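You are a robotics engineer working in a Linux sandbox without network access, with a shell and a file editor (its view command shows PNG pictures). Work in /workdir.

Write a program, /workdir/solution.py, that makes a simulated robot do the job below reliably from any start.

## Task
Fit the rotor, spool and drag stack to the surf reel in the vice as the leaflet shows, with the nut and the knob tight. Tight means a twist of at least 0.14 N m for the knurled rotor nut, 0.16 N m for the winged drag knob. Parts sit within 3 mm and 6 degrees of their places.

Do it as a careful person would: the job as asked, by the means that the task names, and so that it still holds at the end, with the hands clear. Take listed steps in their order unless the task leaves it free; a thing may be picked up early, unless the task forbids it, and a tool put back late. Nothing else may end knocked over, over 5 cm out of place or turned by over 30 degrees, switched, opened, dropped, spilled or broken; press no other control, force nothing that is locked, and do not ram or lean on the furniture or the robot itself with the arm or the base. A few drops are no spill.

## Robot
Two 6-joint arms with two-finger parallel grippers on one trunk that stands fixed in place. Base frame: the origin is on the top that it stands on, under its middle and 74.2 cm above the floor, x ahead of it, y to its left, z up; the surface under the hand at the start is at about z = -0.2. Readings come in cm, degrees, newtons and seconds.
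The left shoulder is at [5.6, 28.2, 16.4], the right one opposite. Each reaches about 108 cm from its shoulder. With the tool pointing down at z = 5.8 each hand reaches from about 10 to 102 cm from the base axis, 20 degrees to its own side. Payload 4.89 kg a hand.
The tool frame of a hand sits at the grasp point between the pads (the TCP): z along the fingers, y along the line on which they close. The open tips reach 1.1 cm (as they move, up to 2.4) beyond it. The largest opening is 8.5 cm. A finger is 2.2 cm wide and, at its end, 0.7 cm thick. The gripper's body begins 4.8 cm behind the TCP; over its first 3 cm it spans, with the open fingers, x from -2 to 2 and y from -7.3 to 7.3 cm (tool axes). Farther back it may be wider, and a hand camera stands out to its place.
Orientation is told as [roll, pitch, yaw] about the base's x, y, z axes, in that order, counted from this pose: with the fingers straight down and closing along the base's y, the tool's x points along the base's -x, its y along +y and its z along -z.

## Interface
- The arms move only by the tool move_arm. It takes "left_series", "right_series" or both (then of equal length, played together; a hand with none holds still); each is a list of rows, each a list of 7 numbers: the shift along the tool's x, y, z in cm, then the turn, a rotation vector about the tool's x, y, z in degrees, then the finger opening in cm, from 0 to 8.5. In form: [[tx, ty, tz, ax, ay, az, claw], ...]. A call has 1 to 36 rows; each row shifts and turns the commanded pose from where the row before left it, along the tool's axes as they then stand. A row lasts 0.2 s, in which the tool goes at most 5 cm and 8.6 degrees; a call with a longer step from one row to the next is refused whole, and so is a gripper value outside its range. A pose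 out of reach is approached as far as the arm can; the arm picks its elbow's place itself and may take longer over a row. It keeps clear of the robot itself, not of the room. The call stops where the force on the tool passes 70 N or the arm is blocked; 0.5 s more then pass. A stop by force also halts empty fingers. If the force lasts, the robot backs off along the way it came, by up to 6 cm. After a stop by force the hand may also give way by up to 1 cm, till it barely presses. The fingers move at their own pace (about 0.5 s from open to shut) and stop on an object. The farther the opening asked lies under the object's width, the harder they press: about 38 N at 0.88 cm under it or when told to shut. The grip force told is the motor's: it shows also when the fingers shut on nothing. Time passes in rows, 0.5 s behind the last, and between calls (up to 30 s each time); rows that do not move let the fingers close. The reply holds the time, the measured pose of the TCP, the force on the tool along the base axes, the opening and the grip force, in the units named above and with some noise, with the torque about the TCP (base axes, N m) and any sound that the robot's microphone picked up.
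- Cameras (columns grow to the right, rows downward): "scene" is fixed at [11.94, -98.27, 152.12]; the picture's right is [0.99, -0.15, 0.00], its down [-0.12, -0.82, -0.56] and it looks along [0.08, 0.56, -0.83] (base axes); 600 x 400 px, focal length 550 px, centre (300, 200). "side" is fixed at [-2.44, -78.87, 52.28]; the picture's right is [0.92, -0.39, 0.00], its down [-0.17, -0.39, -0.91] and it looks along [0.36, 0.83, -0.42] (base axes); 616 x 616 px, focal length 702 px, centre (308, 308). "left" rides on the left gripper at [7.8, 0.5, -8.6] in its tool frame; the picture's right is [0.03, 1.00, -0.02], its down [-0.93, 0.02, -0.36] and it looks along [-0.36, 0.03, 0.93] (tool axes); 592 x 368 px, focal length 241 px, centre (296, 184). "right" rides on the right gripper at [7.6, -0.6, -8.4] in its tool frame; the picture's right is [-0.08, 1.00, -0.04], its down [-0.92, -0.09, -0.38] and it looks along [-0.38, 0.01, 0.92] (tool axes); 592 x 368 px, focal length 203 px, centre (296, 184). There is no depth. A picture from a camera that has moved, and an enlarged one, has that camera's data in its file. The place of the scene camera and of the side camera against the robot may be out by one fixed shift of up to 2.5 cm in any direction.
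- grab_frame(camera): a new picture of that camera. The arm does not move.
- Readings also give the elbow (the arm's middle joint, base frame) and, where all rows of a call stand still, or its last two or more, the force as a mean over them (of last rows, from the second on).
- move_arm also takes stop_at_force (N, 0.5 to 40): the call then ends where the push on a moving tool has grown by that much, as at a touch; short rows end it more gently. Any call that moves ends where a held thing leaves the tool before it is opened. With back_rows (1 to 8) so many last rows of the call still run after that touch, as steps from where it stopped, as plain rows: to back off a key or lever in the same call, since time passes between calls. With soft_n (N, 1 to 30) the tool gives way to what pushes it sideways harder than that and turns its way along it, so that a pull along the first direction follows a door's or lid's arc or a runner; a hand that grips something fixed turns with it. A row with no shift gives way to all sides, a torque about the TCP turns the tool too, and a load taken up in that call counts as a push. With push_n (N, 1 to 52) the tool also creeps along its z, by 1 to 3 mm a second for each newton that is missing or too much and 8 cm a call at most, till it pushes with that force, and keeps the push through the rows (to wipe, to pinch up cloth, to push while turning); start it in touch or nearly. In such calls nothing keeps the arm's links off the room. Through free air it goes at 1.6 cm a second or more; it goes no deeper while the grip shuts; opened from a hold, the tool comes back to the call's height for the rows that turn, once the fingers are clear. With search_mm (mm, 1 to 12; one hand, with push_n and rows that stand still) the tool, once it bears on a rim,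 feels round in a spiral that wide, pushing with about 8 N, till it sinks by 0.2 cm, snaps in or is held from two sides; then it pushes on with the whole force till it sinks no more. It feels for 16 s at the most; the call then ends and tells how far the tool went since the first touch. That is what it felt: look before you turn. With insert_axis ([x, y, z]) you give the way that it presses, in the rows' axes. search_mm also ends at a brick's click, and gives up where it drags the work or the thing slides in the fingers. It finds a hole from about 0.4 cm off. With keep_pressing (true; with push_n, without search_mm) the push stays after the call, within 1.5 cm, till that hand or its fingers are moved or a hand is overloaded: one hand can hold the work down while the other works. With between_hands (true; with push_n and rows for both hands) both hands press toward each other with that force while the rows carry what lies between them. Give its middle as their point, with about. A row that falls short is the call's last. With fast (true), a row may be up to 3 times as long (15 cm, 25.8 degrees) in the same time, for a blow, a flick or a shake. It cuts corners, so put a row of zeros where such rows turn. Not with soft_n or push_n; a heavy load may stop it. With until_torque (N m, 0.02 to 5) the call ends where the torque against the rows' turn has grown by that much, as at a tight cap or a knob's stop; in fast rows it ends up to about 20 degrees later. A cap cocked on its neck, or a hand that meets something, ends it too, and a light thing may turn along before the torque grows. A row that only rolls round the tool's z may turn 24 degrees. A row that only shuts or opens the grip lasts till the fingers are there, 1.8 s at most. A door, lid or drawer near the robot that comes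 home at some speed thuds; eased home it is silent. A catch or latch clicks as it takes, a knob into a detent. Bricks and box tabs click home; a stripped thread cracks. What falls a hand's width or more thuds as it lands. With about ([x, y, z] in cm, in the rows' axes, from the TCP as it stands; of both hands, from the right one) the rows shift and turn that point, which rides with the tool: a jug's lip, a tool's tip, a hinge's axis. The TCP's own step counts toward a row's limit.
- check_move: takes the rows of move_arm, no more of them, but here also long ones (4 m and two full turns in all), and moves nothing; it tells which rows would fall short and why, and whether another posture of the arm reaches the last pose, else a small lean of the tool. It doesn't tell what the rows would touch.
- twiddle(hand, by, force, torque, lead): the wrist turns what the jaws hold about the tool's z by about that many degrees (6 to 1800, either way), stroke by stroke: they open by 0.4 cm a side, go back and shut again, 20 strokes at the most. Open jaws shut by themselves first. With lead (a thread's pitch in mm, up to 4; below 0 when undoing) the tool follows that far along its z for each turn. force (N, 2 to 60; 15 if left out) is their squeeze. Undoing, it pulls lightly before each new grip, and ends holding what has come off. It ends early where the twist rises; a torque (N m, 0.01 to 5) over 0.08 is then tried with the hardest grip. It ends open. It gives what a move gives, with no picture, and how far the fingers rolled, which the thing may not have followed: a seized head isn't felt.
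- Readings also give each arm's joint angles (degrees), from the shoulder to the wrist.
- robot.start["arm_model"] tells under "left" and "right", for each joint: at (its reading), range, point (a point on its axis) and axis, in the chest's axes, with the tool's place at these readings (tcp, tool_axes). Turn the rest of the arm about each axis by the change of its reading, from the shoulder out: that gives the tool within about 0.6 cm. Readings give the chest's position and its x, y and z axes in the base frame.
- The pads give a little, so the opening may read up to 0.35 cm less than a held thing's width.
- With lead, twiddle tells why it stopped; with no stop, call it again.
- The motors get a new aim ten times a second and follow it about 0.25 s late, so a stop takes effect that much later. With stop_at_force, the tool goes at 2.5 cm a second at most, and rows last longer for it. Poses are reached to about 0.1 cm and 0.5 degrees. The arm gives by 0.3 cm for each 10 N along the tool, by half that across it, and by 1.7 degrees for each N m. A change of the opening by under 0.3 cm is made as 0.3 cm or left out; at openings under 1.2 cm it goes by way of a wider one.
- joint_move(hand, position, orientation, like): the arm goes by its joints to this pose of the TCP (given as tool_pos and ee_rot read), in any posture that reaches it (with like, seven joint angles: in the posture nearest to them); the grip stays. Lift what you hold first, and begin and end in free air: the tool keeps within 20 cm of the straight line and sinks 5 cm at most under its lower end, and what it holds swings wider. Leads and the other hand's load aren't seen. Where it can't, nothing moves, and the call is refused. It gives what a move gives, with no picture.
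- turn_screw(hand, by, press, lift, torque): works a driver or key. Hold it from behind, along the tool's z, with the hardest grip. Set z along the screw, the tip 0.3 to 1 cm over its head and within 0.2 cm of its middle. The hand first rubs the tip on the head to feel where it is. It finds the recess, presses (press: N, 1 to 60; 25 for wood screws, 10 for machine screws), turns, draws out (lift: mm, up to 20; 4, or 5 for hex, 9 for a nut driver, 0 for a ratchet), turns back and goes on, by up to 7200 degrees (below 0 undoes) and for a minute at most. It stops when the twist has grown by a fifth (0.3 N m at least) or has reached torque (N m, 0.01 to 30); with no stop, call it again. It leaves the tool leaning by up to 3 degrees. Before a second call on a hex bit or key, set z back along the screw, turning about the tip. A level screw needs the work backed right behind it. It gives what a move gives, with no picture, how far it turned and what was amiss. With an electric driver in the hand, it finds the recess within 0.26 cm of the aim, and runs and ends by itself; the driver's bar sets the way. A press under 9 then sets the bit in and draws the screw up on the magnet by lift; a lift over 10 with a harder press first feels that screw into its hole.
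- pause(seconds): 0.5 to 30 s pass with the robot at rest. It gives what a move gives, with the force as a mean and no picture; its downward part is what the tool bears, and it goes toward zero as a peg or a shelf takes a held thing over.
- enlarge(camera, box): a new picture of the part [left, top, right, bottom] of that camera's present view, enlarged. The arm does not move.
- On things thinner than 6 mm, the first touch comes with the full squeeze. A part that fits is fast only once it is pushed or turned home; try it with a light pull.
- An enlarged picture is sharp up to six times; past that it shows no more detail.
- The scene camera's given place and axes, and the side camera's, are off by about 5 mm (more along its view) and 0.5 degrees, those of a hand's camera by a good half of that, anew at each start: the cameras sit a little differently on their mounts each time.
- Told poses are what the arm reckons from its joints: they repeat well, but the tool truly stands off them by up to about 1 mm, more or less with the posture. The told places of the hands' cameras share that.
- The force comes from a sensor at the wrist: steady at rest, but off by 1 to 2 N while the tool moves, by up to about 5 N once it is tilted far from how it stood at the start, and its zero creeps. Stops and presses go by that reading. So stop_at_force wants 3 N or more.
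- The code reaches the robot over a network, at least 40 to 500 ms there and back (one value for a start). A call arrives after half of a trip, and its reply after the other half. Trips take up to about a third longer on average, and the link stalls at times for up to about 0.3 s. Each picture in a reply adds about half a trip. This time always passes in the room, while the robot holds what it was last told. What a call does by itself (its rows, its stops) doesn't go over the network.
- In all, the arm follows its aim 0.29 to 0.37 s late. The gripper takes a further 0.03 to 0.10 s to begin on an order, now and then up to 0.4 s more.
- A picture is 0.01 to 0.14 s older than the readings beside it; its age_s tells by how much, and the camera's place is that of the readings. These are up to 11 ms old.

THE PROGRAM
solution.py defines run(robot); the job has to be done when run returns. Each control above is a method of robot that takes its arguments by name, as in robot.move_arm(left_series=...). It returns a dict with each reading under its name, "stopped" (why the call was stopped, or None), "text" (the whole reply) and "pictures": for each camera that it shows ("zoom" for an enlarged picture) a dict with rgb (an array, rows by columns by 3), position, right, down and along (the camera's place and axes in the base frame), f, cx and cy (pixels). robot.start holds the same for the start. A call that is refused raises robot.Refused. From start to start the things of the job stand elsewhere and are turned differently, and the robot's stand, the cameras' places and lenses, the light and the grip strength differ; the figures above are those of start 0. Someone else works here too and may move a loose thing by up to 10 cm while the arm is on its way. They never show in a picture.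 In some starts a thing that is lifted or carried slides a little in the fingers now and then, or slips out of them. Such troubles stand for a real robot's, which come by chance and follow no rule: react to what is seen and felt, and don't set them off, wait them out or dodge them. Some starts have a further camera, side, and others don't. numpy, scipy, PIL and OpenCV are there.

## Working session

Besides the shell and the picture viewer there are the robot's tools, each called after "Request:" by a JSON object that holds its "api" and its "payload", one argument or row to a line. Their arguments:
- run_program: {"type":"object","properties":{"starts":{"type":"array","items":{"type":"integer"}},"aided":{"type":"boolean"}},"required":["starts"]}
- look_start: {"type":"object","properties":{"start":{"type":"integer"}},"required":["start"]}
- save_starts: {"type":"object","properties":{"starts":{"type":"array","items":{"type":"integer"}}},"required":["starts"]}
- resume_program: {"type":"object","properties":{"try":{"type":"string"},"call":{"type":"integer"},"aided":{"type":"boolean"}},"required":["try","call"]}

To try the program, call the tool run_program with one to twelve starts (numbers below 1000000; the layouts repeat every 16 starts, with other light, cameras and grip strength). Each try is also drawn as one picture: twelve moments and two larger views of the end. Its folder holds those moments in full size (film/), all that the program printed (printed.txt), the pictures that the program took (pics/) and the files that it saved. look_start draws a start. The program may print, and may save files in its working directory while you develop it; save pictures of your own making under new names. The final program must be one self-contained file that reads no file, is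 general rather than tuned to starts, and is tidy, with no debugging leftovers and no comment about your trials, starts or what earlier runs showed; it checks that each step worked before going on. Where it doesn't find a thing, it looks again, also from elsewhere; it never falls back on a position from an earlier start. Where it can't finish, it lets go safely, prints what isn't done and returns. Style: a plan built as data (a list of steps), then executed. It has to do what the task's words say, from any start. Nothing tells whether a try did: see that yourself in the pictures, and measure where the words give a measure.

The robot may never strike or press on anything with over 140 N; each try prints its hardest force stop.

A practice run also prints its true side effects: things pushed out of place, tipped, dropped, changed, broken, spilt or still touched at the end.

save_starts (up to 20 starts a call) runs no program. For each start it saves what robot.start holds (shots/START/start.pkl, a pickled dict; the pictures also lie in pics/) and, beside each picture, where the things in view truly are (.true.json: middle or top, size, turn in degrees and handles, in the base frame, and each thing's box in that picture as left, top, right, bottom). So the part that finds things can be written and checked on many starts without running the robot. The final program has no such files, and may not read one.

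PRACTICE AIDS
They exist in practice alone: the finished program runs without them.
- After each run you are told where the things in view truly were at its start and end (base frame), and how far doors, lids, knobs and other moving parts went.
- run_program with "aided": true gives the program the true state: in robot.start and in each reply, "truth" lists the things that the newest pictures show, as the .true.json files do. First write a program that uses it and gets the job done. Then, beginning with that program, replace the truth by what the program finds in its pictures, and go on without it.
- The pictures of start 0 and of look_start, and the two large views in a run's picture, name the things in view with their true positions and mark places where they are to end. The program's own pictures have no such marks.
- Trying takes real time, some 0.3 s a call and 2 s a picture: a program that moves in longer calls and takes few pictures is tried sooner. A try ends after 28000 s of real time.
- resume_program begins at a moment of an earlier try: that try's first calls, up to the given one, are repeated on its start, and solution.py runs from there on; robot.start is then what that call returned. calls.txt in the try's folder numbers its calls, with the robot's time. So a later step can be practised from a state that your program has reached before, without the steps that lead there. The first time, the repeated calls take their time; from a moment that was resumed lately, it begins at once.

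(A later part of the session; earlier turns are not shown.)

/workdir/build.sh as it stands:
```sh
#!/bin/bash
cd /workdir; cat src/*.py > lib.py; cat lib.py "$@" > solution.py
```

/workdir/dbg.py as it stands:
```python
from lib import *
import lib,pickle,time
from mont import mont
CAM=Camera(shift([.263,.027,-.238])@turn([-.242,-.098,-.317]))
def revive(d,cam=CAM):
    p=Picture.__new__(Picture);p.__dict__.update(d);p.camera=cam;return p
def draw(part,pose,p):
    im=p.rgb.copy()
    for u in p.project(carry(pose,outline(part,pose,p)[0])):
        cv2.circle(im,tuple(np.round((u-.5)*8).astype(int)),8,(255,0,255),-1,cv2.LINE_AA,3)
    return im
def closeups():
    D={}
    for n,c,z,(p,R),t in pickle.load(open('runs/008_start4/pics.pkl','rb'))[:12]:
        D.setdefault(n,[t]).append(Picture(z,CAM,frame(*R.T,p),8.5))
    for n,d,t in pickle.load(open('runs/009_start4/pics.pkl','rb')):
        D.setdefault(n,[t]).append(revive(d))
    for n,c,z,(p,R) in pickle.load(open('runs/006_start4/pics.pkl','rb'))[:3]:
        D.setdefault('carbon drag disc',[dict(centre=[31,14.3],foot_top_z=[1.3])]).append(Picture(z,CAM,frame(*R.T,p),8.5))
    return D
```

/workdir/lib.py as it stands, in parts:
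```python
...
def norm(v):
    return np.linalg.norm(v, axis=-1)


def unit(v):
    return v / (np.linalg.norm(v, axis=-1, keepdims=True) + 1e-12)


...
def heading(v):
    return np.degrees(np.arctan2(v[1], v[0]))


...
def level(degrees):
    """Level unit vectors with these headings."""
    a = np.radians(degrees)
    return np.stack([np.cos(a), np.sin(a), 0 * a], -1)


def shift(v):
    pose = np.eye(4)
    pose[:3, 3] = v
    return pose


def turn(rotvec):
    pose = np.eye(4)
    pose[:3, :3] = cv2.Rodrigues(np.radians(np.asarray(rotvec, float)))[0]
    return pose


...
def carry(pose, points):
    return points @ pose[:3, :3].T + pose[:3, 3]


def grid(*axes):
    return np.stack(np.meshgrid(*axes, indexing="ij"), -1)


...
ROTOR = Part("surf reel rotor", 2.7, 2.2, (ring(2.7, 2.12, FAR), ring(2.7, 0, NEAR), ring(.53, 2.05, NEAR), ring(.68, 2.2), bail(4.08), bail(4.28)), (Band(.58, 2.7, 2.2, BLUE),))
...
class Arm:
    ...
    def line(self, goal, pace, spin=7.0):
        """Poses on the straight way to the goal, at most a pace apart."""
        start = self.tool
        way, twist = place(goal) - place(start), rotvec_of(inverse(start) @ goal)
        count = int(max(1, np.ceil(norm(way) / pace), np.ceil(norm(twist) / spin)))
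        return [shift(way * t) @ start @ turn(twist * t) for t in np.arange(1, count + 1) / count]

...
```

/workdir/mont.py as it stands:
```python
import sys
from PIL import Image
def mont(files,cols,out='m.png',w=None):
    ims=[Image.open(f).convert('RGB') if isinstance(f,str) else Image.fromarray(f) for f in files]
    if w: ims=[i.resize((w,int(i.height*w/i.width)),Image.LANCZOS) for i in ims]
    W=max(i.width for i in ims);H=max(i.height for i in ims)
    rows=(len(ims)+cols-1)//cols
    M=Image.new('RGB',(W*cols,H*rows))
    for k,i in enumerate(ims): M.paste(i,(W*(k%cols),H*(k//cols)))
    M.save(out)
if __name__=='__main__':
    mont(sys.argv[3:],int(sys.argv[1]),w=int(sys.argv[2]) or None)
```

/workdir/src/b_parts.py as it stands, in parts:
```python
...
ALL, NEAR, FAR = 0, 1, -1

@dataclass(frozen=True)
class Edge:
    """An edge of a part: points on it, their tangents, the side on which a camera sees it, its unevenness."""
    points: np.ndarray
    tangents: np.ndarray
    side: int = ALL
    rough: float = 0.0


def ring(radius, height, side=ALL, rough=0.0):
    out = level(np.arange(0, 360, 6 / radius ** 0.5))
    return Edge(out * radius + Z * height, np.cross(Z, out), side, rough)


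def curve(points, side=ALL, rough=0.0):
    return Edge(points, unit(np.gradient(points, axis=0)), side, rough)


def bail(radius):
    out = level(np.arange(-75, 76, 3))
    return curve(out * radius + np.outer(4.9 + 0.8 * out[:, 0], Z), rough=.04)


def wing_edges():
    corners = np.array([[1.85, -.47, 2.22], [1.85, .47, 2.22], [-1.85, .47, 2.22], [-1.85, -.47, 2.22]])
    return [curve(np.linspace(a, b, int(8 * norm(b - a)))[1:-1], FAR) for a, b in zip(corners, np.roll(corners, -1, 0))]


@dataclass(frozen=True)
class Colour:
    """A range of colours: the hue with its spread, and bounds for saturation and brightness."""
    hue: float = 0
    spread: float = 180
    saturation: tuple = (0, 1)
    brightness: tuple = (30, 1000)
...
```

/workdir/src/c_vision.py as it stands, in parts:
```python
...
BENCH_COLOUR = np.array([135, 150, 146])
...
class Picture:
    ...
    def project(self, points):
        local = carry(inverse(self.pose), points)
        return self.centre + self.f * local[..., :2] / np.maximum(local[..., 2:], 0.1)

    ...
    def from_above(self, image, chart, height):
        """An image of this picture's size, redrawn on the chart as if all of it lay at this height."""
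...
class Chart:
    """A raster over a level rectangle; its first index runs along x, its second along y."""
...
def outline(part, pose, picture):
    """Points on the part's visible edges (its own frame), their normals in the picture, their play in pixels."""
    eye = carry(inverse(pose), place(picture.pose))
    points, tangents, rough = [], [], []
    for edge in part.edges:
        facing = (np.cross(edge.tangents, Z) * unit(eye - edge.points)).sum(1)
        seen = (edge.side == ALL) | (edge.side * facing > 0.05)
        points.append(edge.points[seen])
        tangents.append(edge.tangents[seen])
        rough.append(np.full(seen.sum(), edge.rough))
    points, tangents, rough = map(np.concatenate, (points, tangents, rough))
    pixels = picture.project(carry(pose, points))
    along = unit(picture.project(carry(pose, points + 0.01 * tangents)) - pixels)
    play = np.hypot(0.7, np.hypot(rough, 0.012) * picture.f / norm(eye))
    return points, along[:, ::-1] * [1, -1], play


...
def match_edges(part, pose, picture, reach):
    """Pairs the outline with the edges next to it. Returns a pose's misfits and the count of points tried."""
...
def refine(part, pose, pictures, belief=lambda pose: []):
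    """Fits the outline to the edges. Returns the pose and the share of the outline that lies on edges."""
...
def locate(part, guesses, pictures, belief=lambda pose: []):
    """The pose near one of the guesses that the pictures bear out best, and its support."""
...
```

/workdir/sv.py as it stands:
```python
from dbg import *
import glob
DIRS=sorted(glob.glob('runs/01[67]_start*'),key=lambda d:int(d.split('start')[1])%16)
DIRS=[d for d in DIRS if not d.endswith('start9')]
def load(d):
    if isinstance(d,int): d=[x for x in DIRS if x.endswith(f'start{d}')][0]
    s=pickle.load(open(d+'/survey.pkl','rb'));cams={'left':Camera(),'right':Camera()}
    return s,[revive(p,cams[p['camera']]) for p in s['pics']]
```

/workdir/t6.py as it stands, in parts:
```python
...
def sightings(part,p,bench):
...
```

View /workdir/m.png

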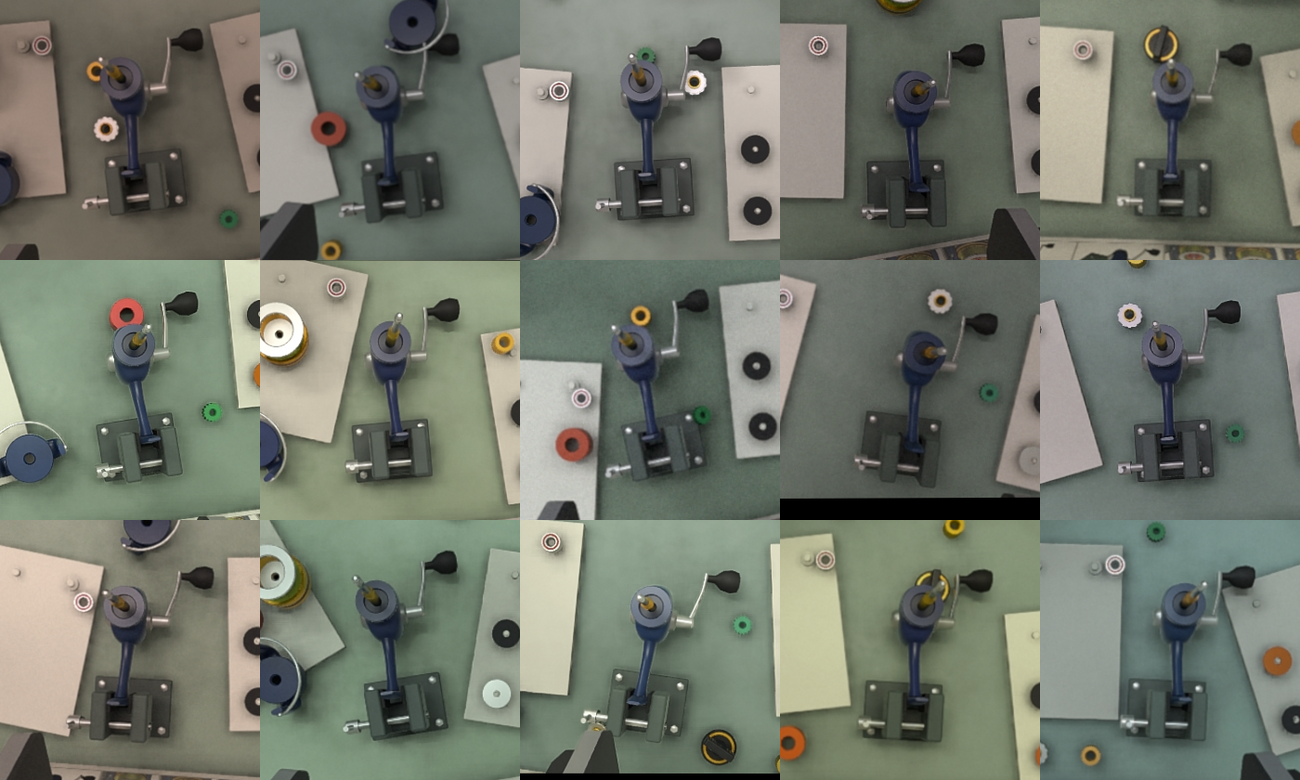

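```bash
cd /workdir
cat > t8.py <<'EOF'
from sv import *
def bare(P,chart,h):
    O=np.array([p.from_above(np.dstack([cv2.GaussianBlur(p.colours,(0,0),1.2),p.unhidden]).astype(np.float32),chart,h) for p in P])
    M=np.ma.median(np.ma.array(O[...,:3],mask=np.repeat(O[...,3:]<.99,3,-1)),axis=0).filled(0)
    L=np.log((M+1)/BENCH_COLOUR)
    m=(np.abs(L[...,1]-L[...,0]-.02)<.065)&(np.abs(L[...,1]-L[...,2])<.07)&(np.abs(L[...,1]+.15)<.55)
    return ndimage.binary_opening(m,np.ones((7,7))),M
ims=[]
for d in DIRS:
    s,P=load(d);t=time.time();chart=Chart((-20,-90),(95,105),.5)
    m,M=bare(P[::2],chart,-.3)
    lab,n=ndimage.label(m);sz=np.bincount(lab.ravel());m=m&(sz[lab]>400)
    im=M.clip(0,255).astype(np.uint8);im[m]=im[m]*[.6,1,.6]
    r=cv2.boxPoints(cv2.minAreaRect(np.argwhere(m)[:,::-1].astype(np.float32)))
    cv2.polylines(im,[r.astype(np.int32)],True,(255,0,0))
    last=(m*np.arange(len(m))[:,None]).max(0);last=ndimage.grey_closing(last,56)
    im[last,np.arange(len(last))]=(255,0,255)
    ims.append(im)
mont(ims,3)
EOF
python t8.py
```

```text
(no output)
```

View /workdir/m.png

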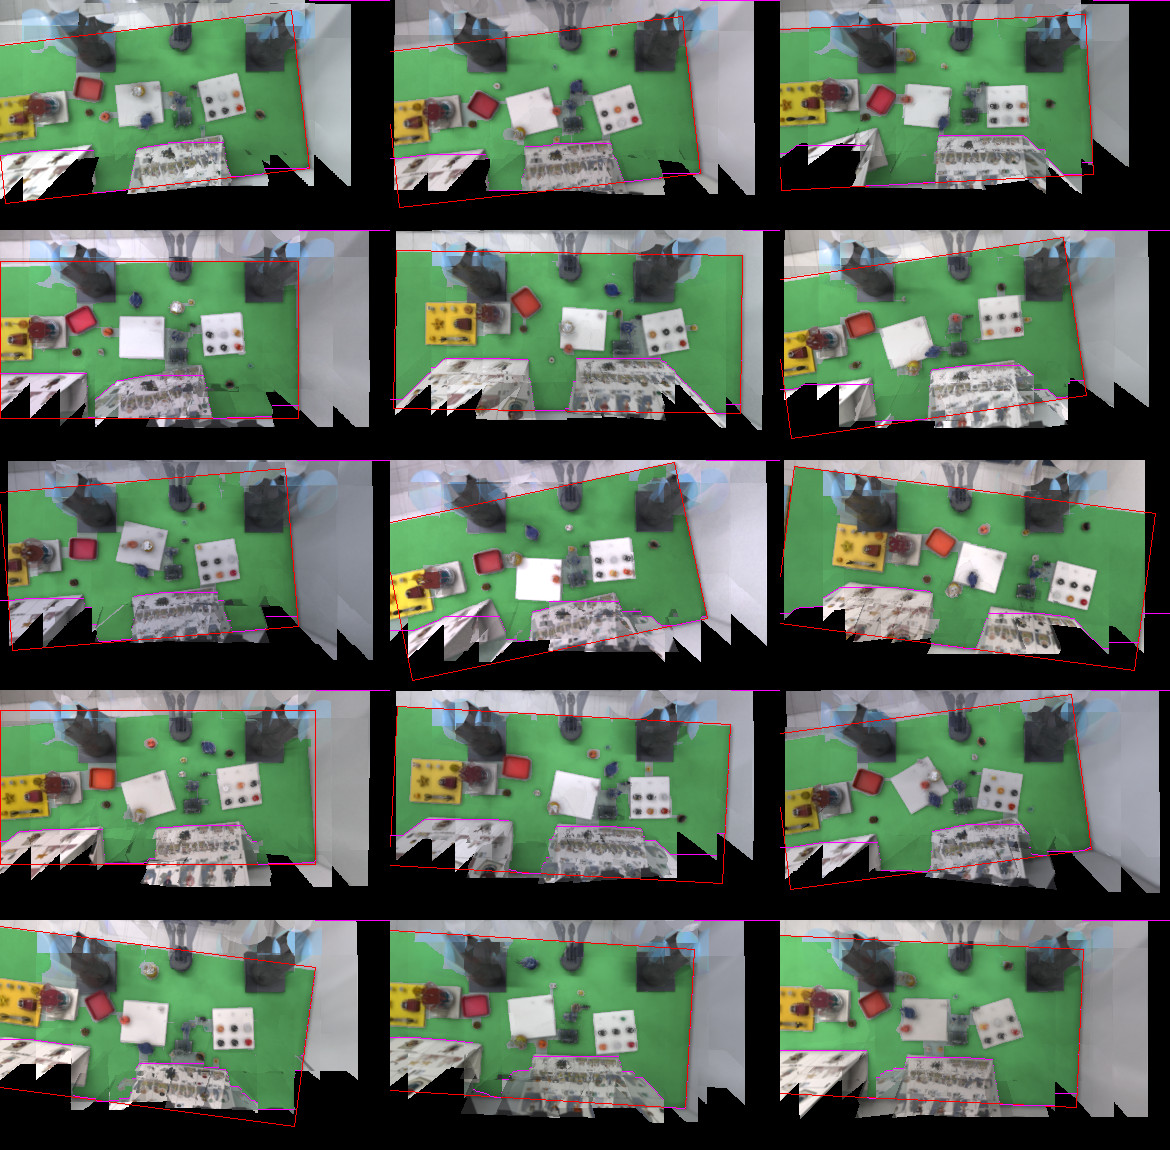

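```bash
cd /workdir; cat > t9.py <<'EOF'
from dbg import *
D=closeups();t,*V=D[ROTOR.name]
pose,s=locate(ROTOR,[shift([42.5,-16.1,.1])@turn(level(b)*12)@turn(Z*16) for b in range(0,360,60)],V)
pose=pose@turn(Z*(16-heading(pose[:3,0])));print(pose,s)
ims=[]
for v in V:
    im=cv2.resize((255*(v.rgb/255)**.6).astype(np.uint8),None,fx=1.5,fy=1.5,interpolation=cv2.INTER_CUBIC)
    for s in(1,-1):
        c=v.project(carry(pose,grid((-.65,.65),(3.5*s,4.1*s),(1.2,5.8))))*1.5
        for ax in range(3):
            a=np.moveaxis(c,ax,0).reshape(2,-1,2)
            for u,w in zip(*a):cv2.line(im,tuple(u.astype(int)),tuple(w.astype(int)),(255,0,255),1)
    ims.append(im[:,100:800])
mont(ims,2)
EOF
python t9.py
```

```text
[[ 9.44215384e-01 -2.77173701e-01  1.77854006e-01  4.24536040e+01]
 [ 2.66027485e-01  9.60280158e-01  8.42104261e-02 -1.61252767e+01]
 [-1.94130589e-01 -3.21987259e-02  9.80447121e-01  1.27529931e-01]
 [ 0.00000000e+00  0.00000000e+00  0.00000000e+00  1.00000000e+00]] 0.8141298920766601
```

View /workdir/m.png

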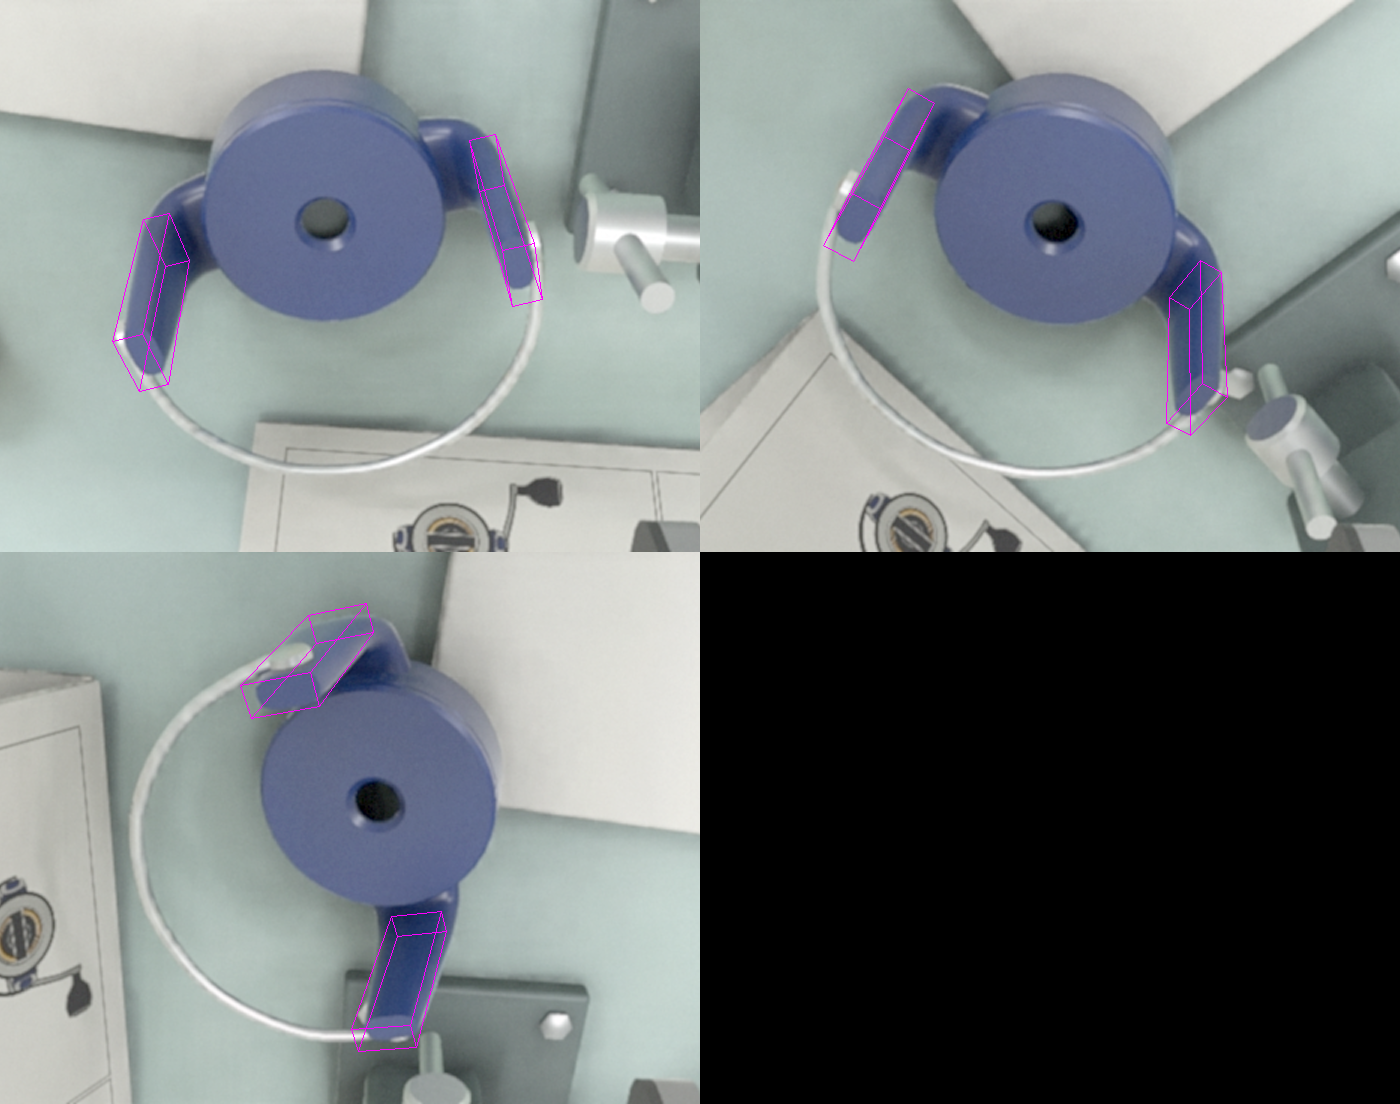

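```bash
cd /workdir && python - <<'EOF'
s=open('src/b_parts.py').read()
a=s.index('@dataclass(frozen=True)\nclass Edge');b=s.index('def ring(')
s=s[:a]+'''@dataclass(frozen=True)
class Edge:
    """An edge of a part: points on it, their tangents, the side on which a camera sees it, its unevenness."""
    points: np.ndarray
    tangents: np.ndarray
    side: int = ALL
    rough: float = 0.0

    def seen_from(self, eye):
        facing = (np.cross(self.tangents, Z) * unit(eye - self.points)).sum(1)
        seen = (self.side == ALL) | (self.side * facing > 0.05)
        return self.points[seen], self.tangents[seen]


@dataclass(frozen=True)
class Flanks:
    """The two outlines of an upright round or oval body. Each end is (x, y, z, radius along x, radius along y)."""
    foot: tuple
    top: tuple
    rough: float = 0.0

    def seen_from(self, eye):
        sections = np.linspace(self.foot, self.top, int(7 * (self.top[2] - self.foot[2])) + 2)
        middles, radii = sections[:, :3], np.pad(sections[:, 3:], ((0, 0), (0, 1)))
        out = radii * unit(radii * np.cross(Z, eye - middles))
        flanks = np.array([middles + out, middles - out])
        return flanks.reshape(-1, 3), unit(np.gradient(flanks, axis=1)).reshape(-1, 3)


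def barrel(radius, low, high, rough=0.0):
    return Flanks((0, 0, low, radius, radius), (0, 0, high, radius, radius), rough)


'''+s[b:]
open('src/b_parts.py','w').write(s)
s=open('src/c_vision.py').read()
a=s.index('    points, tangents, rough = [], [], []');b=s.index('    pixels = picture.project(carry(pose, points))\n    along')
s=s[:a]+'''    pieces = [edge.seen_from(eye) for edge in part.edges]
    points, tangents = map(np.concatenate, zip(*pieces))
    rough = np.repeat([edge.rough for edge in part.edges], [len(piece[0]) for piece in pieces])
'''+s[b:]
open('src/c_vision.py','w').write(s)
EOF
./build.sh; cat > tune.py <<'EOF'
from dbg import *
def tune(make,x0,cases,rounds=5,sig=.2):
    """cases: list of [pose,pictures]; returns tuned params"""
    x=np.array(x0,float)
    for it in range(rounds):
        part=make(x);D=[]
        for c in cases:
            c[0],s=refine(part,c[0],c[1])
            for v in c[1]:
                m,_=match_edges(part,c[0],v,4 if it<2 else 2.5);cl=dict(zip(m.__code__.co_freevars,[q.cell_contents for q in m.__closure__]));D.append((c[0],v,cl))
        def res(y):
            p=make(y);o=[]
            for pose,v,cl in D:
                pts=outline(p,pose,v)[0]
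                if len(pts)!=len(cl['points']):
                    pts=pts[norm(cl['points'][:,None]-pts).argmin(1)]
                o.append((((v.project(carry(pose,pts))-cl['edges'])*cl['normals']).sum(1)/cl['play'])[cl['found']])
            return np.concatenate(o+[(y-x0)/sig])
        x=least_squares(res,x,loss='cauchy',max_nfev=8).x
        print(x.round(3),round(s,2))
    return x
EOF
cat > t9.py <<'EOF'
from tune import *
import dataclasses
D=closeups();t,*V=D[ROTOR.name]
pose,s=locate(ROTOR,[shift([42.5,-16.1,.1])@turn(level(b)*12)@turn(Z*16) for b in range(0,360,60)],V)
pose=pose@turn(Z*(16-heading(pose[:3,0])))
def make(x):
    e=[]
    for s in(1,-1):
        e+=[Flanks((0,s*x[0],2,x[1],x[2]),(0,s*x[3],5.6,x[4],x[5])),curve(level(np.arange(0,360,15))*[x[4],x[5],0]+[0,s*x[3],x[6]],FAR)]
    return dataclasses.replace(ROTOR,edges=ROTOR.edges+tuple(e))
c=[[pose,V]];x=tune(make,[3.8,.8,.3,3.8,.55,.22,5.8],c,6)
print(heading(c[0][0][:3,0]));mont([draw(make(x),c[0][0],v) for v in V],2)
EOF
python t9.py
```

```text
[3.775 0.73  0.352 3.793 0.545 0.286 5.709] 0.66
[3.773 0.729 0.363 3.792 0.544 0.297 5.708] 0.68
[3.767 0.739 0.362 3.794 0.52  0.312 5.74 ] 0.69
[3.765 0.736 0.359 3.798 0.521 0.318 5.737] 0.7
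[3.765 0.736 0.358 3.797 0.522 0.319 5.737] 0.7
[3.765 0.736 0.358 3.798 0.522 0.319 5.737] 0.7
13.311834029218732
```

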